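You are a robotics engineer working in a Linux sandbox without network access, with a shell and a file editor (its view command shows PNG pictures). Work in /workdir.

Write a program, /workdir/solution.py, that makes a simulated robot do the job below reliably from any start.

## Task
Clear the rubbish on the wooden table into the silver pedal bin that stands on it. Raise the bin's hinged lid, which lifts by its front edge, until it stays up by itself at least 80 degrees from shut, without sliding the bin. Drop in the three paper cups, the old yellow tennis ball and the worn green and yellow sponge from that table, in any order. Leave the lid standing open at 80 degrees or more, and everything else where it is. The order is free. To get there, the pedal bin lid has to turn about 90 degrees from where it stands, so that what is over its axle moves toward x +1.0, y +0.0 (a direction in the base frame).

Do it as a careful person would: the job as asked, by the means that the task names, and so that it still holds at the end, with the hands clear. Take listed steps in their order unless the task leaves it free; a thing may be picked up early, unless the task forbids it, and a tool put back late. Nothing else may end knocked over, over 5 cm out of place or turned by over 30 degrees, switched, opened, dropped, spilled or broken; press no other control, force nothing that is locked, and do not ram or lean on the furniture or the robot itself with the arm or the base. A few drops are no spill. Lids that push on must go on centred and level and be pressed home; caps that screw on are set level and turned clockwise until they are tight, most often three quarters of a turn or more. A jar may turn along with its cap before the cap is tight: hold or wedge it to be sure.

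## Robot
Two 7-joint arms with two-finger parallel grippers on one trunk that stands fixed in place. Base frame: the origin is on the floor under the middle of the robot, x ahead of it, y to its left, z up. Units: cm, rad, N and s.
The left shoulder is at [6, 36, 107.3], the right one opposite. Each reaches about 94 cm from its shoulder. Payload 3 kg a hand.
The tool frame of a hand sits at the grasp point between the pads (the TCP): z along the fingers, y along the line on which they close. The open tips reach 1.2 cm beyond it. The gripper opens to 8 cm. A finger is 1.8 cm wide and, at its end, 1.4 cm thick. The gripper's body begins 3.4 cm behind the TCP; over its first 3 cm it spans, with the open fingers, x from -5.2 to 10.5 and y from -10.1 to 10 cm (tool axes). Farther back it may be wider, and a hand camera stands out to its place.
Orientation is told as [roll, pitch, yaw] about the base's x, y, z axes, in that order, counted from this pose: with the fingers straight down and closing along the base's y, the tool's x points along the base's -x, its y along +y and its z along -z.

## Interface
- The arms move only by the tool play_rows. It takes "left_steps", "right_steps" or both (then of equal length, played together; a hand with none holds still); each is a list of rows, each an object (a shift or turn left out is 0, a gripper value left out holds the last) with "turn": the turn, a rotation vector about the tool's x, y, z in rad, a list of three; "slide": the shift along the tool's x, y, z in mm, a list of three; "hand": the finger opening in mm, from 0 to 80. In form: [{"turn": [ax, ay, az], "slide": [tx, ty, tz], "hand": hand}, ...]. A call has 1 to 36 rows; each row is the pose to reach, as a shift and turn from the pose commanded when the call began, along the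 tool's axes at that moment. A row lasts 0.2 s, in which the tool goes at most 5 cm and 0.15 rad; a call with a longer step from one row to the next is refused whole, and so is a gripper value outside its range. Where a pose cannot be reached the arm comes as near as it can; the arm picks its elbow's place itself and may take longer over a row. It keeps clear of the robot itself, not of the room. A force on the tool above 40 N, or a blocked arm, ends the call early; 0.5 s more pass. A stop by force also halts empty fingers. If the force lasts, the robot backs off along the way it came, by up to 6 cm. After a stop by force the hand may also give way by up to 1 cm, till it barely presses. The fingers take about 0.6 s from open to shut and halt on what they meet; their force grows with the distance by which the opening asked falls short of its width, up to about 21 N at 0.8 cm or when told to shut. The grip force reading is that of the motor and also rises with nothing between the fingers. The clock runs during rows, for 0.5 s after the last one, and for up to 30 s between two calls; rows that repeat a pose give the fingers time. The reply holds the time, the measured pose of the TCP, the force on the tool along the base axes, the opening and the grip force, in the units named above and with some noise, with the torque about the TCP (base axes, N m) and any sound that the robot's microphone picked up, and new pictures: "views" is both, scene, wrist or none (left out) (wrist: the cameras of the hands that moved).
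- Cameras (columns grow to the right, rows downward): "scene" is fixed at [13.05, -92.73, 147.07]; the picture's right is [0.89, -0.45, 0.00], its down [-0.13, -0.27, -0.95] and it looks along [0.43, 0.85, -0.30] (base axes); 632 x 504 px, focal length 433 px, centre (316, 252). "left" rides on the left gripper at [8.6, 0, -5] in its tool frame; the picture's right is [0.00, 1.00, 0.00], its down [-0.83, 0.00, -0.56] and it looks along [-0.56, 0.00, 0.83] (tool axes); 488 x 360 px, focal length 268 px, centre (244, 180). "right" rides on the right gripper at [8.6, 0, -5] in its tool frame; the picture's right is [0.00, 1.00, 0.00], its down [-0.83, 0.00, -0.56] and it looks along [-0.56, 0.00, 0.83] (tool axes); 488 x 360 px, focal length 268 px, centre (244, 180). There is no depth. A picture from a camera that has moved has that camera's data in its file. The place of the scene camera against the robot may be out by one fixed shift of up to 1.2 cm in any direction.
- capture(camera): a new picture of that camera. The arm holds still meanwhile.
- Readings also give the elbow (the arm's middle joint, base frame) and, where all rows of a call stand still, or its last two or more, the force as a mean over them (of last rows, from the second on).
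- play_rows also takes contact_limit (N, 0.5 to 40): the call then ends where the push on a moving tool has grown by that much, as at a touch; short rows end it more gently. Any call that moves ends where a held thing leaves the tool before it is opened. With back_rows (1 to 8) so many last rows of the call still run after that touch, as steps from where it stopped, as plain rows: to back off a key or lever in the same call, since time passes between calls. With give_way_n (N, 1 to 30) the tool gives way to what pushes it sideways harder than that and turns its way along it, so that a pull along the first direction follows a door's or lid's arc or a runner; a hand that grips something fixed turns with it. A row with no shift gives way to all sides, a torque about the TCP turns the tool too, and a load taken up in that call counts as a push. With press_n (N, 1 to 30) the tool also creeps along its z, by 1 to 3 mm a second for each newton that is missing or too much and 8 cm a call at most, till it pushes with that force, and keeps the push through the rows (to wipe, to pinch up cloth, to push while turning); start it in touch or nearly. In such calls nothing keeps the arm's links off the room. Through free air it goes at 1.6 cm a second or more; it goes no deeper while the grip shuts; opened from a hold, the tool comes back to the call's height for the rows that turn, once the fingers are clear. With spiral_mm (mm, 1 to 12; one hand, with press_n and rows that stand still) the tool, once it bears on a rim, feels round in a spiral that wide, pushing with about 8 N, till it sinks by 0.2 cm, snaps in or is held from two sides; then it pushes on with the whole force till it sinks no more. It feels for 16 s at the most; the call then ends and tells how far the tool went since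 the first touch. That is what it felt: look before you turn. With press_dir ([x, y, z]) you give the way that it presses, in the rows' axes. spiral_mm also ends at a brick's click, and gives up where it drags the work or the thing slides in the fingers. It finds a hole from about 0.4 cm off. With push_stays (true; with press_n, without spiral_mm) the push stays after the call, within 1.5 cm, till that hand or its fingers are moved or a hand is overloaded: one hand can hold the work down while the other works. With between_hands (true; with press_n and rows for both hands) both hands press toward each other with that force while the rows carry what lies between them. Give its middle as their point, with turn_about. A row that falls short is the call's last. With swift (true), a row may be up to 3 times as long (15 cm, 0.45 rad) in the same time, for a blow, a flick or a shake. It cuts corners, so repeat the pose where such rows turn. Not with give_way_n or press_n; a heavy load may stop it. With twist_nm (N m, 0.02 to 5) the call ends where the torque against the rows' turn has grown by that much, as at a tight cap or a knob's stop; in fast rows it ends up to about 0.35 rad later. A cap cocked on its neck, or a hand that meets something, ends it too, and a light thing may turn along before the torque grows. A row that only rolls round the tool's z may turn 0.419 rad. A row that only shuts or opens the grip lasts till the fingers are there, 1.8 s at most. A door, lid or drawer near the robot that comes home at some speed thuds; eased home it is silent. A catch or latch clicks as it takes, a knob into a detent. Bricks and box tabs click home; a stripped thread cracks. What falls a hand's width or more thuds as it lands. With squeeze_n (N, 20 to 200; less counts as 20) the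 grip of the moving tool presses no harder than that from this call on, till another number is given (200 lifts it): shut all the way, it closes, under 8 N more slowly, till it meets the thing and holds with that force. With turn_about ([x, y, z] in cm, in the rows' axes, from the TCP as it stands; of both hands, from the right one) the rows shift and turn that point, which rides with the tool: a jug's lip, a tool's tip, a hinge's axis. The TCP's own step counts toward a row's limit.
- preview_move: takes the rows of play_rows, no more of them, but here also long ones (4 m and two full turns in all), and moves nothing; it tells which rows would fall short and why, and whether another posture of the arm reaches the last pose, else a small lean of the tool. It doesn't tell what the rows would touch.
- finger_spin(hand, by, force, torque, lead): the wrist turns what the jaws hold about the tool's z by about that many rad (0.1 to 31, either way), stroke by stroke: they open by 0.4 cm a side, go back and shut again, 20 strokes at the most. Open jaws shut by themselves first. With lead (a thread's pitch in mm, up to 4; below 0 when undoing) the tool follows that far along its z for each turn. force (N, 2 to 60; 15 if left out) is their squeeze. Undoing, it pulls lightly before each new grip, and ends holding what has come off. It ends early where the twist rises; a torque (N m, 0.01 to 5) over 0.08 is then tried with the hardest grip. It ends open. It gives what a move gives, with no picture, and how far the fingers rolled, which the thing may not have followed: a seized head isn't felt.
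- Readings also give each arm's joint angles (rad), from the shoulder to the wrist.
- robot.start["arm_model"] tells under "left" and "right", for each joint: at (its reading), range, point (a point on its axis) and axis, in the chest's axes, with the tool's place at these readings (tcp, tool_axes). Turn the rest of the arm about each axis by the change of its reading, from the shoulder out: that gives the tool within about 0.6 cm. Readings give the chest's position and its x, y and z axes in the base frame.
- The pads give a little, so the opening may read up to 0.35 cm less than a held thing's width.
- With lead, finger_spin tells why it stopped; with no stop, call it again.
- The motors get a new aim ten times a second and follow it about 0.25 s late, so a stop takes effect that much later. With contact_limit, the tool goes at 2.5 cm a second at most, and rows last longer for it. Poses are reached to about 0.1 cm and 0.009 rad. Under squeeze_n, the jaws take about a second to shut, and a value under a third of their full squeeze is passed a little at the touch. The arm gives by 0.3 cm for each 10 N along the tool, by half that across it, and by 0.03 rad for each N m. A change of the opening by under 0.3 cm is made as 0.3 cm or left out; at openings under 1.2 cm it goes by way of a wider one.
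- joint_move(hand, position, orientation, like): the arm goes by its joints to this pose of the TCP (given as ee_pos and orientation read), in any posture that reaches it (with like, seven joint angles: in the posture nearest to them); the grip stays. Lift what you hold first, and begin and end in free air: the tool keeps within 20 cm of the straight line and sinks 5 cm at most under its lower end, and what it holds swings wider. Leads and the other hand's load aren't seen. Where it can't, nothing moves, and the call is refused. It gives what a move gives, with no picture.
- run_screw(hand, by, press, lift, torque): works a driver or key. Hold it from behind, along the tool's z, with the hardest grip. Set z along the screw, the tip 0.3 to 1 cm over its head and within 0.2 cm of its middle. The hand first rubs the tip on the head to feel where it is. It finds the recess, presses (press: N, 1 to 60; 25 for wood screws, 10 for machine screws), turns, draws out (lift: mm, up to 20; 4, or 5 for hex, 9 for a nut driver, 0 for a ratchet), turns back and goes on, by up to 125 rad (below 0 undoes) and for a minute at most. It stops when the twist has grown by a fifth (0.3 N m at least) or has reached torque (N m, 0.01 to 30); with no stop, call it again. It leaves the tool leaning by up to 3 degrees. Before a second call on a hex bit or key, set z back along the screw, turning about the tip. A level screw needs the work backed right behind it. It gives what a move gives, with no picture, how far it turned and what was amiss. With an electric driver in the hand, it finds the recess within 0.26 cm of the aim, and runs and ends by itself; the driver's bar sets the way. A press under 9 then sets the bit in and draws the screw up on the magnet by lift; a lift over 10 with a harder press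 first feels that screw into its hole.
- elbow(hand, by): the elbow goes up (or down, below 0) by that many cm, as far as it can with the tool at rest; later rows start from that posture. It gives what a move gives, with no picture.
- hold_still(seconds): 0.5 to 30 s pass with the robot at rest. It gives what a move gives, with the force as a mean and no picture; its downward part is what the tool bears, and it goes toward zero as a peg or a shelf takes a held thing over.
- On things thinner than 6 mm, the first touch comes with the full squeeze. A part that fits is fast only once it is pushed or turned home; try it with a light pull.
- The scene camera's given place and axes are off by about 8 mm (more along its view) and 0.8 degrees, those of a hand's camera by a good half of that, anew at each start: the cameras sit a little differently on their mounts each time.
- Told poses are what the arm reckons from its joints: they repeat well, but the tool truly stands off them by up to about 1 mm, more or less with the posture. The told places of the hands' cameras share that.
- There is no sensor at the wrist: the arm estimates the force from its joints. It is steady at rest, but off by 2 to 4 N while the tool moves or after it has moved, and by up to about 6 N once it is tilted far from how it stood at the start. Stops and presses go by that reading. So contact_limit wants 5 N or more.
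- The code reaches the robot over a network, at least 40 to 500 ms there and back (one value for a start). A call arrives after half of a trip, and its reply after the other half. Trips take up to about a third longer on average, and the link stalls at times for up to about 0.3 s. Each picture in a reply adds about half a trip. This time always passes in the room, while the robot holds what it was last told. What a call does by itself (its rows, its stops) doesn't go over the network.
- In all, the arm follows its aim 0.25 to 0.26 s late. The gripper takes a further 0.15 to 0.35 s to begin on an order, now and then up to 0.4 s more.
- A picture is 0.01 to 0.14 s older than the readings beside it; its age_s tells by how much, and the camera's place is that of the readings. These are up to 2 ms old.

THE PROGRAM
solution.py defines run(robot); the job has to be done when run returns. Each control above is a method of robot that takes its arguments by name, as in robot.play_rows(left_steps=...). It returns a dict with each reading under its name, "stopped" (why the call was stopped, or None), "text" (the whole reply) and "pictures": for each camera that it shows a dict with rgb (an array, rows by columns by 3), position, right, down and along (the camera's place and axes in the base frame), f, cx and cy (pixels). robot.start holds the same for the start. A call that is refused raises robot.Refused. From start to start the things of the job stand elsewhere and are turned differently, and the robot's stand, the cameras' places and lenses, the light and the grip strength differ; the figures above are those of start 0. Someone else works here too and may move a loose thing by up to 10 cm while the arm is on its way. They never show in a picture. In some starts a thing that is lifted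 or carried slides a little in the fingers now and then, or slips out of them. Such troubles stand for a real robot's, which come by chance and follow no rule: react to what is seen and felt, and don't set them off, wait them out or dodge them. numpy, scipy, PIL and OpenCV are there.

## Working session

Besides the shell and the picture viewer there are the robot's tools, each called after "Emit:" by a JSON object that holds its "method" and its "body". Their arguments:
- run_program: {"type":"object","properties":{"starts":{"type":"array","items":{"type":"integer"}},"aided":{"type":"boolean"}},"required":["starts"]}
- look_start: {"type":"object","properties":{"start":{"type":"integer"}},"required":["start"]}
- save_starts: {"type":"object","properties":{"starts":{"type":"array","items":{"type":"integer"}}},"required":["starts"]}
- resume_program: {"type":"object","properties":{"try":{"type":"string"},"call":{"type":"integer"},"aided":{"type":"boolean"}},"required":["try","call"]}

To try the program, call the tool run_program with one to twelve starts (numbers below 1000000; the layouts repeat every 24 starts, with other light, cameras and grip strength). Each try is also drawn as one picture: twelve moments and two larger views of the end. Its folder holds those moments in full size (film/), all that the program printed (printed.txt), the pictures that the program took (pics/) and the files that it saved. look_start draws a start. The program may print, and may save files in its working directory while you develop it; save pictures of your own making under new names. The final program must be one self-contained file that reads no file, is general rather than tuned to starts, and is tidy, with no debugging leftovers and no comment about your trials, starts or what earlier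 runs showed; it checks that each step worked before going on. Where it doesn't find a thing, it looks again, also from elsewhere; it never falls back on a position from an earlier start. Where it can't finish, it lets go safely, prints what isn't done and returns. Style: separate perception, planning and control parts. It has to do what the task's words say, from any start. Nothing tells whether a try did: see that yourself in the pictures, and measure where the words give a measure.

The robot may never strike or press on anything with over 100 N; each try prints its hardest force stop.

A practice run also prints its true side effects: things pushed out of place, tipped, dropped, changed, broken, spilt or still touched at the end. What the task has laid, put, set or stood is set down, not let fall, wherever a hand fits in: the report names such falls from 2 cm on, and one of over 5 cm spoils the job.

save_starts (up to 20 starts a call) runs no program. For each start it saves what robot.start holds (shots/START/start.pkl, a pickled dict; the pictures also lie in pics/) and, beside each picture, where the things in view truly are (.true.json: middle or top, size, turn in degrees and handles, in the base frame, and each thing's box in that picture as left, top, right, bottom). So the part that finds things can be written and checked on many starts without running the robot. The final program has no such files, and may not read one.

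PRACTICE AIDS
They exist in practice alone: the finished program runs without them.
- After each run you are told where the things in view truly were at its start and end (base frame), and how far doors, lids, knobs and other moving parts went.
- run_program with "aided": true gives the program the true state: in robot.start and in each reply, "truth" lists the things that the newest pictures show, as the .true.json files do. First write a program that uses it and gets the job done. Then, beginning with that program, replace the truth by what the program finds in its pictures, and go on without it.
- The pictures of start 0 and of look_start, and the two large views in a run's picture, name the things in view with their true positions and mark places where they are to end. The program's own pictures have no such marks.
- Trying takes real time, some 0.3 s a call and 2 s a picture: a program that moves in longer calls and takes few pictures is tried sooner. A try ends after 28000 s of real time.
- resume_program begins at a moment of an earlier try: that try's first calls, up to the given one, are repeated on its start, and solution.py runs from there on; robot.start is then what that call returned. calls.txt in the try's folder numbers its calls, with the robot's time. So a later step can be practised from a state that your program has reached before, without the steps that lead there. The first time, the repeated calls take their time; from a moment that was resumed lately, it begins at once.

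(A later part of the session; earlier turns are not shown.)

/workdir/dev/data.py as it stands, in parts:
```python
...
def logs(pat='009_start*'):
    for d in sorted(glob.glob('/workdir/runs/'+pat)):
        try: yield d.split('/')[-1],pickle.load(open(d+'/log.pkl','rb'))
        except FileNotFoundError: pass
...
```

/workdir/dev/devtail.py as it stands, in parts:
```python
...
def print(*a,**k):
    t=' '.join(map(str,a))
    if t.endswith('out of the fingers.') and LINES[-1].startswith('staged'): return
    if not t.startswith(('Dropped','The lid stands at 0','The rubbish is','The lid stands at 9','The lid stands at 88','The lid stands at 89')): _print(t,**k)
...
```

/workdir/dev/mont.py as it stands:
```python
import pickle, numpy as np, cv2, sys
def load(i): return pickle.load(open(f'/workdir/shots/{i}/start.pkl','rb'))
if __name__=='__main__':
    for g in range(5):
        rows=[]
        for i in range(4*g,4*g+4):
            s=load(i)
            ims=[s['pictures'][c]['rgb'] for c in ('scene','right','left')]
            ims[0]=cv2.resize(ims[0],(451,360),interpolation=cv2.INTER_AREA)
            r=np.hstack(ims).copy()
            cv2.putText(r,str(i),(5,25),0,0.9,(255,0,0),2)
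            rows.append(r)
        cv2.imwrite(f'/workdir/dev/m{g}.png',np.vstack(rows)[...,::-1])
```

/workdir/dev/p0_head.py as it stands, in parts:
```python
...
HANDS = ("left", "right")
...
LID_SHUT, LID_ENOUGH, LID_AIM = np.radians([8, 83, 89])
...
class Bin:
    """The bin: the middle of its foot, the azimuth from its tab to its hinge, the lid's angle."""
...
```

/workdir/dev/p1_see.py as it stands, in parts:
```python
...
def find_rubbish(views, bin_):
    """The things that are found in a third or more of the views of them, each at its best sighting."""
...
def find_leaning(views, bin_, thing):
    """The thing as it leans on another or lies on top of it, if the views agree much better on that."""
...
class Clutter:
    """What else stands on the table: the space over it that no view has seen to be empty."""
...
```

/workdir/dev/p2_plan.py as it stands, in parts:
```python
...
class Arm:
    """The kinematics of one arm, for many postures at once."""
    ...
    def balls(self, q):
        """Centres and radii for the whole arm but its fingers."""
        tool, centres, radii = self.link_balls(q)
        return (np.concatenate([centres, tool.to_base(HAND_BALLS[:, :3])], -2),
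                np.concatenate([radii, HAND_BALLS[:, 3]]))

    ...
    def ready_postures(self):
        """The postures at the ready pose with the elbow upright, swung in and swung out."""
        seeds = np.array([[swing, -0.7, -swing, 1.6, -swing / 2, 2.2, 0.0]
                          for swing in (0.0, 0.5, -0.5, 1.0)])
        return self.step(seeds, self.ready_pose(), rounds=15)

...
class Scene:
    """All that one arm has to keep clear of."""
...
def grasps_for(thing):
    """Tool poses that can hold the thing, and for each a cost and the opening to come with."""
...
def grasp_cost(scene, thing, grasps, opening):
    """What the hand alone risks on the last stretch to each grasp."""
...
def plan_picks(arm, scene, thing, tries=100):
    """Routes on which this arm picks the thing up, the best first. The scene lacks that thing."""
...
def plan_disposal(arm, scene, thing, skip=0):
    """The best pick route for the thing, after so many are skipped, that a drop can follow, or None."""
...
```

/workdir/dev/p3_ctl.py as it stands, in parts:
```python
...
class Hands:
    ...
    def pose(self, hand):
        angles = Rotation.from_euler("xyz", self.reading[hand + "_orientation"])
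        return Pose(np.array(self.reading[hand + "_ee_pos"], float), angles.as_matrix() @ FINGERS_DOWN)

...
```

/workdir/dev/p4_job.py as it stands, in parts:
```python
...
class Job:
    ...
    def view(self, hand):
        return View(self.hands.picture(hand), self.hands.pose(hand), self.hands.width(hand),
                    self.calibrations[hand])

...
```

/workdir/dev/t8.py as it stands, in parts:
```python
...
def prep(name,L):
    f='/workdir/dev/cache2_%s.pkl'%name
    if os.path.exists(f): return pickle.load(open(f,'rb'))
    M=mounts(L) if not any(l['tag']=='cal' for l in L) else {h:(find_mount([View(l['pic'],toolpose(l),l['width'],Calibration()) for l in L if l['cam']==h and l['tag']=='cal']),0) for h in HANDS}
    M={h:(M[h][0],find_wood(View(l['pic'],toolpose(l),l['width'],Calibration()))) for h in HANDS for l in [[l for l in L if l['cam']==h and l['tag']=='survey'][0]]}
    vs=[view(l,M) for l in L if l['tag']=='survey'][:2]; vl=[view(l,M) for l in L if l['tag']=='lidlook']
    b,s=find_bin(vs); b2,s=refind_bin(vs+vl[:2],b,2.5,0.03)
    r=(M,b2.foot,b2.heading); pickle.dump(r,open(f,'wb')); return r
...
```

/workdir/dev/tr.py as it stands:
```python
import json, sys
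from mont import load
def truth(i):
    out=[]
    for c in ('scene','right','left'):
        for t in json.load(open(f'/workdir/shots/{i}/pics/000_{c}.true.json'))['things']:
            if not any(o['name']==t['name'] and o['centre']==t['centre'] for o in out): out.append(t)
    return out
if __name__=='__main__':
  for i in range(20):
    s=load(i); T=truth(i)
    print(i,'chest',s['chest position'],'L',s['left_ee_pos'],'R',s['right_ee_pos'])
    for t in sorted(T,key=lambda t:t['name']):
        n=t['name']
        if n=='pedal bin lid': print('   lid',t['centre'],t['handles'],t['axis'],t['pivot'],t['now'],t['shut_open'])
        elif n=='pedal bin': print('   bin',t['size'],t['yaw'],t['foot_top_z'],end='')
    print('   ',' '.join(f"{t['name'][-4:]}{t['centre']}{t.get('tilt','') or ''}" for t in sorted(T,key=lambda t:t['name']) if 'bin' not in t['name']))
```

Emit:
{"method": "run_program", "body": {"starts": [176,192,194,196,200,202,203,208], "aided": true}}

```text
start 176: the program ran to its end; ended at 915 s after 333 calls; force stops 0; side effects: none; picture: runs/035_start176/film.png
truly, at the start (base frame, cm): pedal bin lid middle [64.9, 0.0, 112.3], turned to -0.0 degrees (shut 0.0, open 94.0); paper cup middle [54.4, -20.9, 81.6], turned 121.0 degrees; pedal bin middle [65.0, 0.0, 93.2], turned -90.0 degrees; paper cup middle [55.2, 21.5, 81.6], turned -80.0 degrees; paper cup middle [75.3, -22.3, 81.6], turned 50.0 degrees; tennis ball middle [66.8, 18.3, 79.3], turned -86.0 degrees; sponge middle [33.4, 19.1, 77.6]
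truly, at the end (base frame, cm): pedal bin lid middle [78.7, 0.0, 123.5], turned to 89.1 degrees (shut 0.0, open 94.0); pedal bin middle [65.0, 0.0, 93.2], turned -90.0 degrees
truly, parts that move: pedal bin lid turns from 0 (shut) to 94 (open) degrees: -0 at the start, -0 to 89.1 on the way, 89.1 at the end; pedal turns from 0 (shut) to 6 (open) degrees: -0 at the start, -0 to -0 on the way, -0 at the end; table box left latch turns from 0 (shut) to 150 (open) degrees: 148 at the start, 148 to 148 on the way, 148 at the end; table box carry handle turns from 0 (shut) to 92 (open) degrees: -0 at the start, -0 to -0 on the way, -0 at the end
Setback: the cup is not where it was seen before.
   cup [37.1 -3.9] up0.1 s0.93/0.73 d0.1 left c1.8 n154 tilt22 o8.0
Not done: a cup is no longer on the table but was not seen to go into the bin.

start 192: the program ran to its end; ended at 753 s after 318 calls; force stops 0; side effects: none; picture: runs/035_start192/film.png
truly, at the start (base frame, cm): pedal bin lid middle [74.9, -10.0, 112.3], turned to -0.0 degrees (shut 0.0, open 94.0); paper cup middle [65.1, -37.1, 81.6], turned -116.0 degrees; pedal bin middle [75.0, -10.0, 93.2], turned -90.0 degrees; paper cup middle [60.1, 23.6, 81.6], turned 112.0 degrees; paper cup middle [79.7, -35.8, 81.6], turned -142.0 degrees; tennis ball middle [78.4, 22.4, 79.3], turned 37.0 degrees; sponge middle [47.1, 26.5, 77.6]
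truly, at the end (base frame, cm): pedal bin lid middle [88.6, -10.0, 123.5], turned to 88.8 degrees (shut 0.0, open 94.0); pedal bin middle [75.0, -10.0, 93.2], turned -90.0 degrees
truly, parts that move: pedal bin lid turns from 0 (shut) to 94 (open) degrees: -0 at the start, -0 to 88.8 on the way, 88.8 at the end; pedal turns from 0 (shut) to 6 (open) degrees: -0 at the start, -0 to -0 on the way, -0 at the end; table box left latch turns from 0 (shut) to 150 (open) degrees: 148 at the start, 148 to 148 on the way, 148 at the end; table box carry handle turns from 0 (shut) to 92 (open) degrees: -0 at the start, -0 to -0 on the way, -0 at the end
   cup [35.9  8.5] up0.1 s0.91/0.62 d0.3 right c2.1 n96 tilt22 o8.0
   cup [ 58.6 -20.7] up0.1 s0.84/0.81 d0.6 right c3.3 n152 tilt52 o4.5
   cup [ 56.8 -28.4] up0.1 s0.95/0.71 d0.7 right c1.5 n296 tilt10 o8.0
   [298 play_rows] stopped in row 1 (right hand): the held thing left the tool; the commanded pose is now the  ['cup [ 56.8 -28.4] up0.1 s0.95/0.71 d0.7 right c1.5 n296 tilt10 o8.0']

start 194: the program ran to its end; ended at 583 s after 237 calls; force stops 0; side effects: none; picture: runs/035_start194/film.png
truly, at the start (base frame, cm): pedal bin lid middle [59.9, -15.0, 112.3], turned to -0.0 degrees (shut 0.0, open 94.0); paper cup middle [51.0, -34.0, 81.6], turned -11.0 degrees; pedal bin middle [60.0, -15.0, 93.2], turned -90.0 degrees; paper cup middle [49.3, 12.9, 81.6], turned -114.0 degrees; paper cup middle [84.0, -34.6, 81.6], turned -9.0 degrees; tennis ball middle [72.4, 7.6, 79.3], turned -105.0 degrees; sponge middle [32.9, 12.4, 77.6]
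truly, at the end (base frame, cm): pedal bin lid middle [73.7, -15.0, 123.5], turned to 88.8 degrees (shut 0.0, open 94.0); pedal bin middle [60.0, -15.0, 93.2], turned -90.0 degrees; paper cup middle [50.6, 2.0, 79.7], turned -145.0 degrees; paper cup middle [66.0, -49.6, 79.6], turned -73.0 degrees
truly, parts that move: pedal bin lid turns from 0 (shut) to 94 (open) degrees: -0 at the start, -0 to 88.8 on the way, 88.8 at the end; pedal turns from 0 (shut) to 6 (open) degrees: -0 at the start, -0 to -0 on the way, -0 at the end; table box left latch turns from 0 (shut) to 150 (open) degrees: 148 at the start, 148 to 149.9 on the way, 149.9 at the end; table box carry handle turns from 0 (shut) to 92 (open) degrees: -0 at the start, -0 to -0 on the way, -0 at the end; table box right latch turns from 0 (shut) to 150 (open) degrees: 148 at the start, 148 to 148 on the way, 148 at the end
   cup [ 38.3 -38.3] up0.1 s0.96/0.64 d0.5 right c1.8 n129 tilt20 o8.0
   [130 play_rows] stopped in row 2 (right hand): the held thing left the tool; the commanded pose is now the  ['cup [ 38.3 -38.3] up0.1 s0.96/0.64 d0.5 right c1.8 n129 tilt20 o8.0']
   cup [ 60.7 -45.5] up0.1 s0.94/0.88 d0.3 right c10.5 n206 tilt20 o8.0
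   [207 play_rows] stopped in row 2 (right hand): the held thing left the tool; the commanded pose is now the  ['cup [ 60.7 -45.5] up0.1 s0.94/0.88 d0.3 right c10.5 n206 tilt20 o8.0']
   [209 play_rows] stopped in row 7 (right hand): the held thing left the tool; the commanded pose is now the  ['cup [ 60.7 -45.5] up0.1 s0.94/0.88 d0.3 right c10.5 n206 tilt20 o8.0']
Setback: the cup slipped out of the fingers.
Not done: a cup is still on the table; a cup is still on the table.

start 196: the program ran to its end; ended at 573 s after 245 calls; force stops 0; side effects: none; picture: runs/035_start196/film.png
truly, at the start (base frame, cm): pedal bin lid middle [64.9, 5.0, 112.3], turned to -0.0 degrees (shut 0.0, open 94.0); paper cup middle [54.2, -26.0, 81.6], turned 162.0 degrees; pedal bin middle [65.0, 5.0, 93.2], turned -90.0 degrees; paper cup middle [52.4, 35.5, 81.6], turned -88.0 degrees; paper cup middle [84.4, -21.2, 81.6], turned 135.0 degrees; tennis ball middle [85.3, 35.9, 79.3], turned -8.0 degrees; sponge middle [31.3, 34.8, 77.6]
truly, at the end (base frame, cm): pedal bin lid middle [78.7, 5.0, 123.5], turned to 89.0 degrees (shut 0.0, open 94.0); pedal bin middle [65.0, 5.0, 93.2], turned -90.0 degrees
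truly, parts that move: pedal bin lid turns from 0 (shut) to 94 (open) degrees: -0 at the start, -0 to 89 on the way, 89 at the end; pedal turns from 0 (shut) to 6 (open) degrees: -0 at the start, -0 to -0 on the way, -0 at the end; table box left latch turns from 0 (shut) to 150 (open) degrees: 148 at the start, 148 to 148 on the way, 148 at the end; table box right latch turns from 0 (shut) to 150 (open) degrees: 148 at the start, 148 to 148 on the way, 148 at the end; table box carry handle turns from 0 (shut) to 92 (open) degrees: -0 at the start, -0 to -0 on the way, -0 at the end
   cup [34.7  4.9] up-1.0 s0.82/1.00 d0.3 left c0.6 n133 tilt10 o8.0
   cup [ 64.7 -16.5] up0.1 s0.91/0.56 d0.6 right c2.8 n188 tilt22 o8.0
Not done: a cup is no longer on the table but was not seen to go into the bin.

start 200: the program ran to its end; ended at 766 s after 277 calls; force stops 0; side effects: none; picture: runs/035_start200/film.png
truly, at the start (base frame, cm): pedal bin lid middle [64.9, 0.0, 112.3], turned to -0.0 degrees (shut 0.0, open 94.0); paper cup middle [54.4, -20.9, 81.6], turned 121.0 degrees; pedal bin middle [65.0, 0.0, 93.2], turned -90.0 degrees; paper cup middle [55.2, 21.5, 81.6], turned -80.0 degrees; paper cup middle [75.3, -22.3, 81.6], turned 50.0 degrees; tennis ball middle [66.8, 18.3, 79.3], turned -86.0 degrees; sponge middle [33.4, 19.1, 77.6]
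truly, at the end (base frame, cm): pedal bin lid middle [78.6, 0.0, 123.5], turned to 88.4 degrees (shut 0.0, open 94.0); pedal bin middle [65.0, 0.0, 93.2], turned -90.0 degrees; paper cup middle [70.0, 4.9, 86.5], turned 51.0 degrees
truly, parts that move: pedal bin lid turns from 0 (shut) to 94 (open) degrees: -0 at the start, -0 to 88.4 on the way, 88.4 at the end; pedal turns from 0 (shut) to 6 (open) degrees: -0 at the start, -0 to -0 on the way, -0 at the end; table box left latch turns from 0 (shut) to 150 (open) degrees: 148 at the start, 148 to 148 on the way, 148 at the end; table box carry handle turns from 0 (shut) to 92 (open) degrees: -0 at the start, -0 to -0 on the way, -0 at the end; table box right latch turns from 0 (shut) to 150 (open) degrees: 148 at the start, 148 to 148 on the way, 148 at the end
   cup [37.9 -9.8] up0.1 s0.94/0.92 d0.5 left c1.8 n97 tilt0 o8.0
Setback: the cup is not where it was seen before.
   cup [53.1 18.4] up0.1 s0.94/0.67 d0.9 left c1.8 n179 tilt14 o8.0
   cup [ 58.9 -31.6] up0.1 s0.91/0.50 d1.0 right c6.2 n256 tilt14 o8.0
   [257 play_rows] stopped in row 2 (right hand): the held thing left the tool; the commanded pose is now the  ['cup [ 58.9 -31.6] up0.1 s0.91/0.50 d1.0 right c6.2 n256 tilt14 o8.0']

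start 202: the program ran to its end; ended at 546 s after 227 calls; force stops 0; side effects: none; picture: runs/035_start202/film.png
truly, at the start (base frame, cm): pedal bin lid middle [59.9, -5.0, 112.3], turned to -0.0 degrees (shut 0.0, open 94.0); paper cup middle [46.2, -29.5, 81.6], turned -91.0 degrees; pedal bin middle [60.0, -5.0, 93.2], turned -90.0 degrees; paper cup middle [60.3, 26.6, 81.6], turned -148.0 degrees; paper cup middle [85.4, -34.0, 81.6], turned 159.0 degrees; tennis ball middle [81.1, 14.8, 79.3], turned -125.0 degrees; sponge middle [29.1, 2.4, 77.6]
truly, at the end (base frame, cm): pedal bin lid middle [73.8, -5.0, 123.5], turned to 89.3 degrees (shut 0.0, open 94.0); pedal bin middle [60.0, -5.0, 93.2], turned -90.0 degrees; paper cup middle [60.1, -0.7, 89.2], turned 104.0 degrees
truly, parts that move: pedal bin lid turns from 0 (shut) to 94 (open) degrees: -0 at the start, -0 to 89.3 on the way, 89.3 at the end; pedal turns from 0 (shut) to 6 (open) degrees: -0 at the start, -0 to -0 on the way, -0 at the end; table box left latch turns from 0 (shut) to 150 (open) degrees: 148 at the start, 148 to 148 on the way, 148 at the end; table box carry handle turns from 0 (shut) to 92 (open) degrees: -0 at the start, -0 to -0 on the way, -0 at the end
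   cup [ 26.4 -14.2] up0.1 s0.77/1.00 d0.5 left c1.5 n96 tilt20 o8.0
   cup [39.3 18.2] up0.1 s0.96/1.03 d0.5 right c1.5 n151 tilt20 o8.0
Not done: a cup is no longer on the table but was not seen to go into the bin.

start 203: the program ran to its end; ended at 631 s after 268 calls; force stops 0; side effects: none; picture: runs/035_start203/film.png
truly, at the start (base frame, cm): pedal bin lid middle [59.9, -5.0, 112.3], turned to -0.0 degrees (shut 0.0, open 94.0); paper cup middle [51.7, -25.2, 81.6], turned -25.0 degrees; pedal bin middle [60.0, -5.0, 93.2], turned -90.0 degrees; paper cup middle [52.2, 15.3, 81.6], turned -13.0 degrees; paper cup middle [67.0, -28.6, 81.6], turned -29.0 degrees; tennis ball middle [46.3, 31.6, 79.3], turned 18.0 degrees; sponge middle [28.9, -0.1, 77.6]
truly, at the end (base frame, cm): pedal bin lid middle [73.8, -5.0, 123.5], turned to 89.5 degrees (shut 0.0, open 94.0); pedal bin middle [60.0, -5.0, 93.2], turned -90.0 degrees
truly, parts that move: pedal bin lid turns from 0 (shut) to 94 (open) degrees: -0 at the start, -0 to 89.5 on the way, 89.5 at the end; pedal turns from 0 (shut) to 6 (open) degrees: -0 at the start, -0 to -0 on the way, -0 at the end; table box left latch turns from 0 (shut) to 150 (open) degrees: 148 at the start, 148 to 148 on the way, 148 at the end; table box carry handle turns from 0 (shut) to 92 (open) degrees: -0 at the start, -0 to -0 on the way, -0 at the end; table box right latch turns from 0 (shut) to 150 (open) degrees: 148 at the start, 148 to 148 on the way, 148 at the end
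   cup [ 51.6 -32. ] up0.1 s0.96/0.94 d0.9 left c3.7 n120 tilt33 o4.5
   cup [48.2 24.7] up-1.0 s0.83/1.05 d0.4 right c0.4 n177 tilt0 o8.0
   [182 play_rows] stopped in row 8 (right hand): the held thing left the tool; the commanded pose is now the  ['cup [48.2 24.7] up-1.0 s0.83/1.05 d0.4 right c0.4 n177 tilt0 o8.0']
Setback: the cup slipped out of the fingers.
   cup [ 56.2 -34.9] up0.1 s0.93/0.84 d0.1 right c5.1 n246 tilt14 o8.0
   [251 play_rows] stopped in row 5 (right hand): the held thing left the tool; the commanded pose is now the  ['cup [ 56.2 -34.9] up0.1 s0.93/0.84 d0.1 right c5.1 n246 tilt14 o8.0']

start 208: the program ran to its end; ended at 619 s after 251 calls; force stops 0; side effects: none; picture: runs/035_start208/film.png
truly, at the start (base frame, cm): pedal bin lid middle [59.9, -5.0, 112.3], turned to -0.0 degrees (shut 0.0, open 94.0); paper cup middle [61.7, -35.6, 81.6], turned -132.0 degrees; pedal bin middle [60.0, -5.0, 93.2], turned -90.0 degrees; paper cup middle [46.1, 33.6, 81.6], turned -21.0 degrees; paper cup middle [80.7, -32.5, 81.6], turned -124.0 degrees; tennis ball middle [66.6, 29.7, 79.3], turned -6.0 degrees; sponge middle [34.4, -14.3, 77.6]
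truly, at the end (base frame, cm): pedal bin lid middle [73.8, -5.0, 123.5], turned to 89.4 degrees (shut 0.0, open 94.0); pedal bin middle [60.0, -5.0, 93.2], turned -90.0 degrees
truly, parts that move: pedal bin lid turns from 0 (shut) to 94 (open) degrees: -0 at the start, -0 to 89.4 on the way, 89.4 at the end; pedal turns from 0 (shut) to 6 (open) degrees: -0 at the start, -0 to -0 on the way, -0 at the end; table box left latch turns from 0 (shut) to 150 (open) degrees: 148 at the start, 148 to 148.1 on the way, 148.1 at the end; table box carry handle turns from 0 (shut) to 92 (open) degrees: -0 at the start, -0 to -0 on the way, -0 at the end; table box right latch turns from 0 (shut) to 150 (open) degrees: 148 at the start, 148 to 148 on the way, 148 at the end
   cup [41.8  9.2] up0.1 s1.00/0.71 d0.3 left c1.7 n95 tilt14 o8.0
   cup [ 70.1 -31.2] up0.1 s0.90/0.83 d0.1 right c6.1 n172 tilt10 o8.0
   [175 play_rows] stopped in row 6 (right hand): the held thing left the tool; the commanded pose is now the  ['cup [ 70.1 -31.2] up0.1 s0.90/0.83 d0.1 right c6.1 n172 tilt10 o8.0']
   cup [ 61.5 -25.5] up0.1 s0.88/0.82 d0.7 right c3.1 n229 tilt22 o8.0
   [233 play_rows] stopped in row 5 (right hand): the held thing left the tool; the commanded pose is now the  ['cup [ 61.5 -25.5] up0.1 s0.88/0.82 d0.7 right c3.1 n229 tilt22 o8.0']
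```

```bash
cd /workdir/runs; cat > ../dev/grips.py <<'E'
import glob,re,sys
for d in sorted(glob.glob('/workdir/runs/'+sys.argv[1])):
    L=open(d+'/rd.txt').read().split('\n')
    for i,l in enumerate(L):
        m=re.match(r'(\d+) play_rows t\S+ ([567]\d\.\d+) L \[(.*?)\] w(\S+) f(\S+) R \[(.*?)\] w(\S+) f(\S+)',l)
        if m:
            k=4 if float(m[4])<7.7 else 7
            nx=[re.findall(r'(\S+)\] w(\S+) f(\S+)',x)[0 if k==4 else 1] for x in L[i+1:i+6] if x]
            print(d[-3:],m[1],m[2],m[k],m[k+1],'z',m[k-1].split()[-1],'|',' '.join('z%.0f:%s/%s'%(float(a.strip('[')),b,c) for a,b,c in nx))
E
python3 ../dev/grips.py '035_*'; grep -h staged 035_start{176,196,202,194}/lines.txt | tr '\n' ';'; echo; grep -v POST 035_start194/lines.txt
```

```text
176 155 61.04 6.19 4.0 z 79.6 | z93:6.17/3.9 z124:6.17/3.7 z122:6.17/4.2 z114:6.17/3.5 z114:6.17/3.3
192 97 61.04 6.15 3.7 z 79.5 | z93:6.14/4.4 z124:6.14/3.6 z124:6.14/4.1 z114:6.14/3.8 z114:6.14/3.8
192 297 61.17 6.13 3.2 z 79.6 | z80:6.11/3.4 z80:6.11/3.1 z93:6.11/2.8 z124:6.11/3.0 z123:6.11/2.2
staged slip at [ 46. -17. 117.] n91;staged slip at [ 41. -10. 119.] n125;staged slip at [ 47.  18. 107.] n179;staged slip at [ 42.  14. 111.] n211;staged slip at [ 51.  -2. 125.] n245;staged slip at [ 57.  10. 126.] n69;staged slip at [ 48.   3. 125.] n103;staged slip at [ 70. -21. 114.] n157;staged slip at [ 34. -15. 124.] n66;staged slip at [ 47.  19. 113.] n121;staged slip at [ 52.  -9. 125.] n199;staged slip at [ 48.   9. 113.] n67;staged slip at [ 45. -37. 120.] n99;staged slip at [ 65. -42. 124.] n176;
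bin [ 59.9 -14.9] [ 60.  -15.2] -0.2 left
sponge [32.7 12.3] up1.0 s0.91/0.97 d0.2 right c0.7 n43 tilt0 o8.0
cup [49.1 12.9] up1.0 s0.84/0.86 d0.4 right c0.6 n64 tilt5 o4.5
staged slip at [ 48.   9. 113.] n67
cup [ 50.9 -34.1] up1.0 s0.74/0.85 d0.3 right c0.6 n96 tilt11 o4.5
staged slip at [ 45. -37. 120.] n99
cup [ 38.3 -38.3] up0.1 s0.96/0.64 d0.5 right c1.8 n129 tilt20 o8.0
ball [72.5  7.8] up1.0 s0.79/0.86 d0.5 left c1.1 n151 tilt10 o8.0
cup [ 83.9 -34.6] up1.0 s0.84/0.96 d0.4 right c2.9 n173 tilt11 o4.5
staged slip at [ 65. -42. 124.] n176
cup [ 60.7 -45.5] up0.1 s0.94/0.88 d0.3 right c10.5 n206 tilt20 o8.0Traceback (most recent call last):
  File "/workdir/runs/../dev/grips.py", line 8, in <module>
    nx=[re.findall(r'(\S+)\] w(\S+) f(\S+)',x)[0 if k==4 else 1] for x in L[i+1:i+6] if x]
        ~~~~~~~~~~~~~~~~~~~~~~~~~~~~~~~~~~~~~~^^^^^^^^^^^^^^^^^^
IndexError: list index out of range
```

View /workdir/runs/035_start194/film.png

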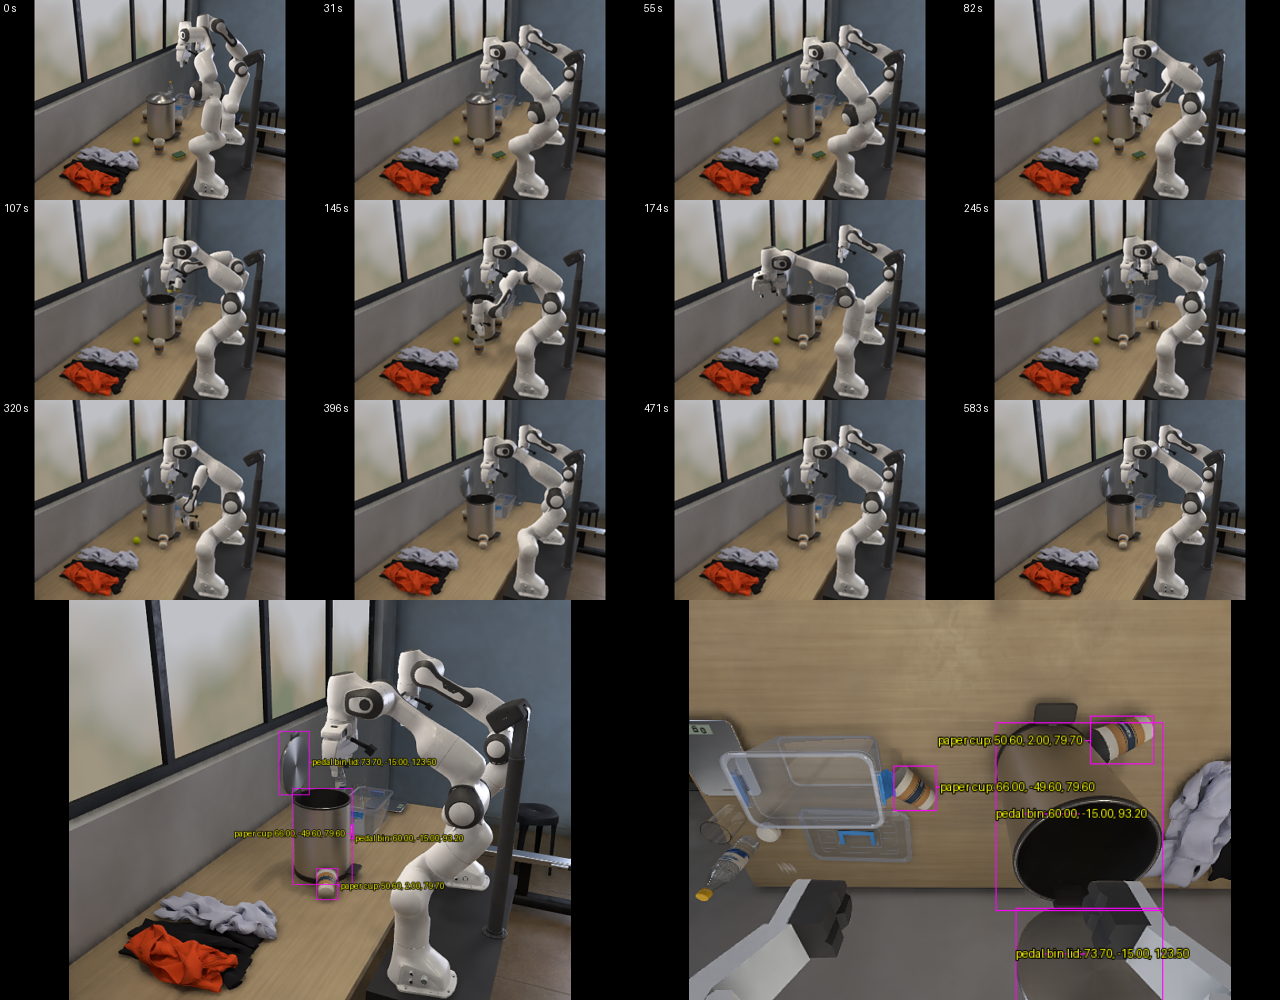

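```bash
cd /workdir/dev; sed -i 's/(\\S+)\\] w/(\\S+) *\\] w/' grips.py; python3 grips.py '035_*' | tail -n +4; cat > g2.py <<'E'
from t8 import *
exec(open('p2_plan.py').read())
from tr import load
name,L=next(logs('035_start194')); M,foot,hd=prep(name,L); b=Bin(foot,hd,LID_AIM)
S=[l for l in L if l['tag'] in('survey','wide')][-8:]; print([(l['n'],l['tag']) for l in S])
vs=[view(l,M) for l in S]
things=[find_leaning(vs,b,t) for t in find_rubbish(vs,b)]; cl=Clutter(vs[:2],b,things)
s=load(2); arms={h:Arm(h,s) for h in HANDS}
oth={h:arms[o].balls(arms[o].ready_postures()[0]) for h,o in (HANDS,HANDS[::-1])}
for t in things:
    print(t.kind,t.pose.place,t.pose.axes[:,2],t.score)
    for h in HANDS:
        sc=Scene(b,[x for x in things if x is not t],cl,oth[h])
        g,st,op=grasps_for(t); c=st+grasp_cost(sc,t,g,op)
        R=plan_picks(arms[h],sc,t); r=plan_disposal(arms[h],sc,t)
        print(h,'hand ok',np.isfinite(c).sum(),np.sort(c)[:3],[round(float(x.cost),1) for x in R],r and r.cost)
E
python3 g2.py
```

```text
194 130 61.04 5.56 15.8 z 79.6 | z80:6.16/2.8 z93:6.16/2.1 z124:6.16/2.7 z122:6.16/2.1 z114:6.16/2.9
194 131 61.04 6.16 2.8 z 79.6 | z93:6.16/2.1 z124:6.16/2.7 z122:6.16/2.1 z114:6.16/2.9 z114:6.16/2.0
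194 207 64.57 5.92 16.2 z 80.2 | z80:6.52/3.5 z93:5.84/12.9 z93:6.44/0.0 z93:6.44/0.0 z124:6.44/0.0
194 208 64.57 6.52 3.5 z 80.2 | z93:5.84/12.9 z93:6.44/0.0 z93:6.44/0.0 z124:6.44/0.0 z142:7.96/0.1
196 134 59.58 6.07 3.6 z 85.4 | z98:6.07/4.0 z124:6.07/3.6 z127:6.07/3.8 z114:6.07/4.1 z114:6.07/3.8
196 189 61.04 6.19 3.5 z 79.5 | z93:6.19/3.8 z124:6.19/3.5 z124:6.19/3.6 z115:6.19/3.4 z115:6.19/3.5
200 98 64.58 6.47 4.1 z 80.3 | z93:6.47/3.3 z124:6.47/3.3 z121:6.47/3.2 z114:6.47/3.1 z114:6.47/3.3
200 180 61.17 6.16 3.4 z 79.6 | z92:6.16/3.4 z125:6.16/2.9 z121:6.16/2.9 z114:6.16/2.9 z114:6.16/3.0
200 257 57.74 5.81 1.0 z 79.9 | z80:5.81/2.7 z93:5.81/2.5 z125:5.81/2.5 z124:5.81/2.6 z114:5.81/2.4
200 258 57.74 5.81 2.7 z 79.9 | z93:5.81/2.5 z125:5.81/2.5 z124:5.81/2.6 z114:5.81/2.4 z114:5.81/2.5
202 97 61.04 6.24 4.3 z 79.5 | z93:6.24/4.2 z124:6.24/4.2 z122:6.24/3.8 z114:6.24/3.4 z114:6.24/3.6
202 152 61.04 6.24 4.8 z 79.6 | z93:6.24/3.8 z124:6.24/4.0 z122:6.24/3.8 z114:6.24/4.0 z114:6.24/4.1
203 178 59.66 6.08 4.2 z 85.3 | z98:6.08/4.3 z124:6.05/2.6 z127:6.05/3.7 z114:5.98/0.1 z114:5.98/0.1
203 247 61.19 6.19 4.0 z 80.1 | z93:6.19/3.6 z125:6.19/3.7 z122:6.19/3.7 z118:6.16/2.5 z118:6.16/2.6
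208 96 61.17 6.20 3.3 z 79.6 | z93:6.17/3.4 z124:6.20/3.8 z120:6.20/3.3 z114:6.20/3.7 z114:6.17/3.3
208 173 61.40 6.20 3.8 z 80. | z93:6.17/2.7 z109:6.17/2.8 z109:6.17/2.2 z125:6.17/2.7 z120:6.17/2.5
208 230 61.04 6.17 4.2 z 79.7 | z93:6.17/4.6 z124:6.17/3.7 z123:6.14/3.3 z123:6.14/2.5 z122:6.14/2.8
[(215, 'survey'), (216, 'survey'), (218, 'wide'), (220, 'wide'), (222, 'wide'), (226, 'wide'), (228, 'wide'), (230, 'wide')]
cup [50.56  1.7  79.72] [ 0.38 -0.92  0.13] 0.8964837440402207
left hand ok 495 [0.41 0.54 0.65] [] None
right hand ok 495 [0.41 0.54 0.65] [] None
cup [ 65.5  -49.4   79.72] [-0.68 -0.72  0.13] 0.6974922835965685
left hand ok 673 [6.   6.21 6.21] [] None
right hand ok 673 [6.   6.21 6.21] [] None
```

```bash
cd /workdir/dev; ls; cat build.sh; wc -l p*.py; cat g2.py
```

```text
R_look.pkl
a.txt
b.txt
base.py
build.sh
c1.py
c2.py
c3.py
c4.py
c5.py
cache2_010_start0.pkl
cache2_011_start1.pkl
cache2_011_start12.pkl
cache2_011_start13.pkl
cache2_011_start14.pkl
cache2_011_start15.pkl
cache2_011_start18.pkl
cache2_015_start1.pkl
cache2_015_start11.pkl
cache2_015_start16.pkl
cache2_015_start17.pkl
cache2_015_start18.pkl
cache2_015_start19.pkl
cache2_015_start37.pkl
cache2_015_start6.pkl
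cache2_016_start26.pkl
cache2_016_start27.pkl
cache2_016_start28.pkl
cache2_016_start29.pkl
cache2_016_start31.pkl
cache2_016_start32.pkl
cache2_020_start48.pkl
cache2_020_start49.pkl
cache2_020_start54.pkl
cache2_020_start57.pkl
cache2_020_start58.pkl
cache2_020_start59.pkl
cache2_020_start60.pkl
cache2_020_start61.pkl
cache2_022_start100.pkl
cache2_022_start101.pkl
cache2_022_start102.pkl
cache2_022_start103.pkl
cache2_022_start104.pkl
cache2_022_start105.pkl
cache2_022_start106.pkl
cache2_022_start107.pkl
cache2_022_start96.pkl
cache2_022_start97.pkl
cache2_022_start98.pkl
cache2_022_start99.pkl
cache2_035_start194.pkl
data.py
dbg.py
devtail.py
dg.py
dg2.py
dg3.py
dg4.py
e1.py
e2.py
e3.py
e4.py
e5.py
e6.py
e7.py
f1.py
f2.py
g1.py
g2.py
grips.py
k.py
lidcut.py
lying0.txt
m0.png
m1.png
m2.png
m3.png
m4.png
mc.py
mc2.py
mont.py
o1.txt
o2.txt
ov.py
ov2.py
p0_head.py
p1_see.py
p1_v2.py
p1_v3.py
p2_plan.py
p2_v1.py
p2_v2.py
p2_v3.py
p3_ctl.py
p3_v2.py
p3_v3.py
p4_job.py
p4_v2.py
p4_v3.py
post.py
probe.py
putback.py
rows.pkl
s.png
see.py
sheet.py
slip.py
slipball.py
slipcup.py
spy.py
t1.py
t10.py
t11.py
t12.py
t13.py
t14.py
t15.py
t16.py
t17.py
t18.py
t2.py
t3.py
t4.py
t5.py
t6.py
t7.py
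t8.py
t9.py
tp.py
tr.py
v1.py
v2.py
v3.py
v4.py
v5.py
v6.py
v7.py
v8.py
v9.py
world.py
z.png
z.py
#!/bin/sh
# build.sh [extra files]: concatenates the parts into solution.py
cd /workdir/dev
python3 - "$@" <<'P'
import sys
parts=[open(f).read().strip('\n') for f in ['p0_head.py','p1_see.py','p2_plan.py','p3_ctl.py','p4_job.py']+sys.argv[1:]]
src='\n\n\n'.join(parts)+'\n'; compile(src,'s','exec'); open('/workdir/solution.py','w').write(src); print(len(src.split('\n')),'lines')
P
   139 p0_head.py
   390 p1_see.py
   333 p1_v2.py
   390 p1_v3.py
   429 p2_plan.py
   407 p2_v1.py
   412 p2_v2.py
   421 p2_v3.py
    87 p3_ctl.py
    92 p3_v2.py
    84 p3_v3.py
   304 p4_job.py
   274 p4_v2.py
   279 p4_v3.py
    13 post.py
    10 probe.py
    18 putback.py
  4082 total
from t8 import *
exec(open('p2_plan.py').read())
from tr import load
name,L=next(logs('035_start194')); M,foot,hd=prep(name,L); b=Bin(foot,hd,LID_AIM)
S=[l for l in L if l['tag'] in('survey','wide')][-8:]; print([(l['n'],l['tag']) for l in S])
vs=[view(l,M) for l in S]
things=[find_leaning(vs,b,t) for t in find_rubbish(vs,b)]; cl=Clutter(vs[:2],b,things)
s=load(2); arms={h:Arm(h,s) for h in HANDS}
oth={h:arms[o].balls(arms[o].ready_postures()[0]) for h,o in (HANDS,HANDS[::-1])}
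for t in things:
    print(t.kind,t.pose.place,t.pose.axes[:,2],t.score)
    for h in HANDS:
        sc=Scene(b,[x for x in things if x is not t],cl,oth[h])
        g,st,op=grasps_for(t); c=st+grasp_cost(sc,t,g,op)
        R=plan_picks(arms[h],sc,t); r=plan_disposal(arms[h],sc,t)
        print(h,'hand ok',np.isfinite(c).sum(),np.sort(c)[:3],[round(float(x.cost),1) for x in R],r and r.cost)
```

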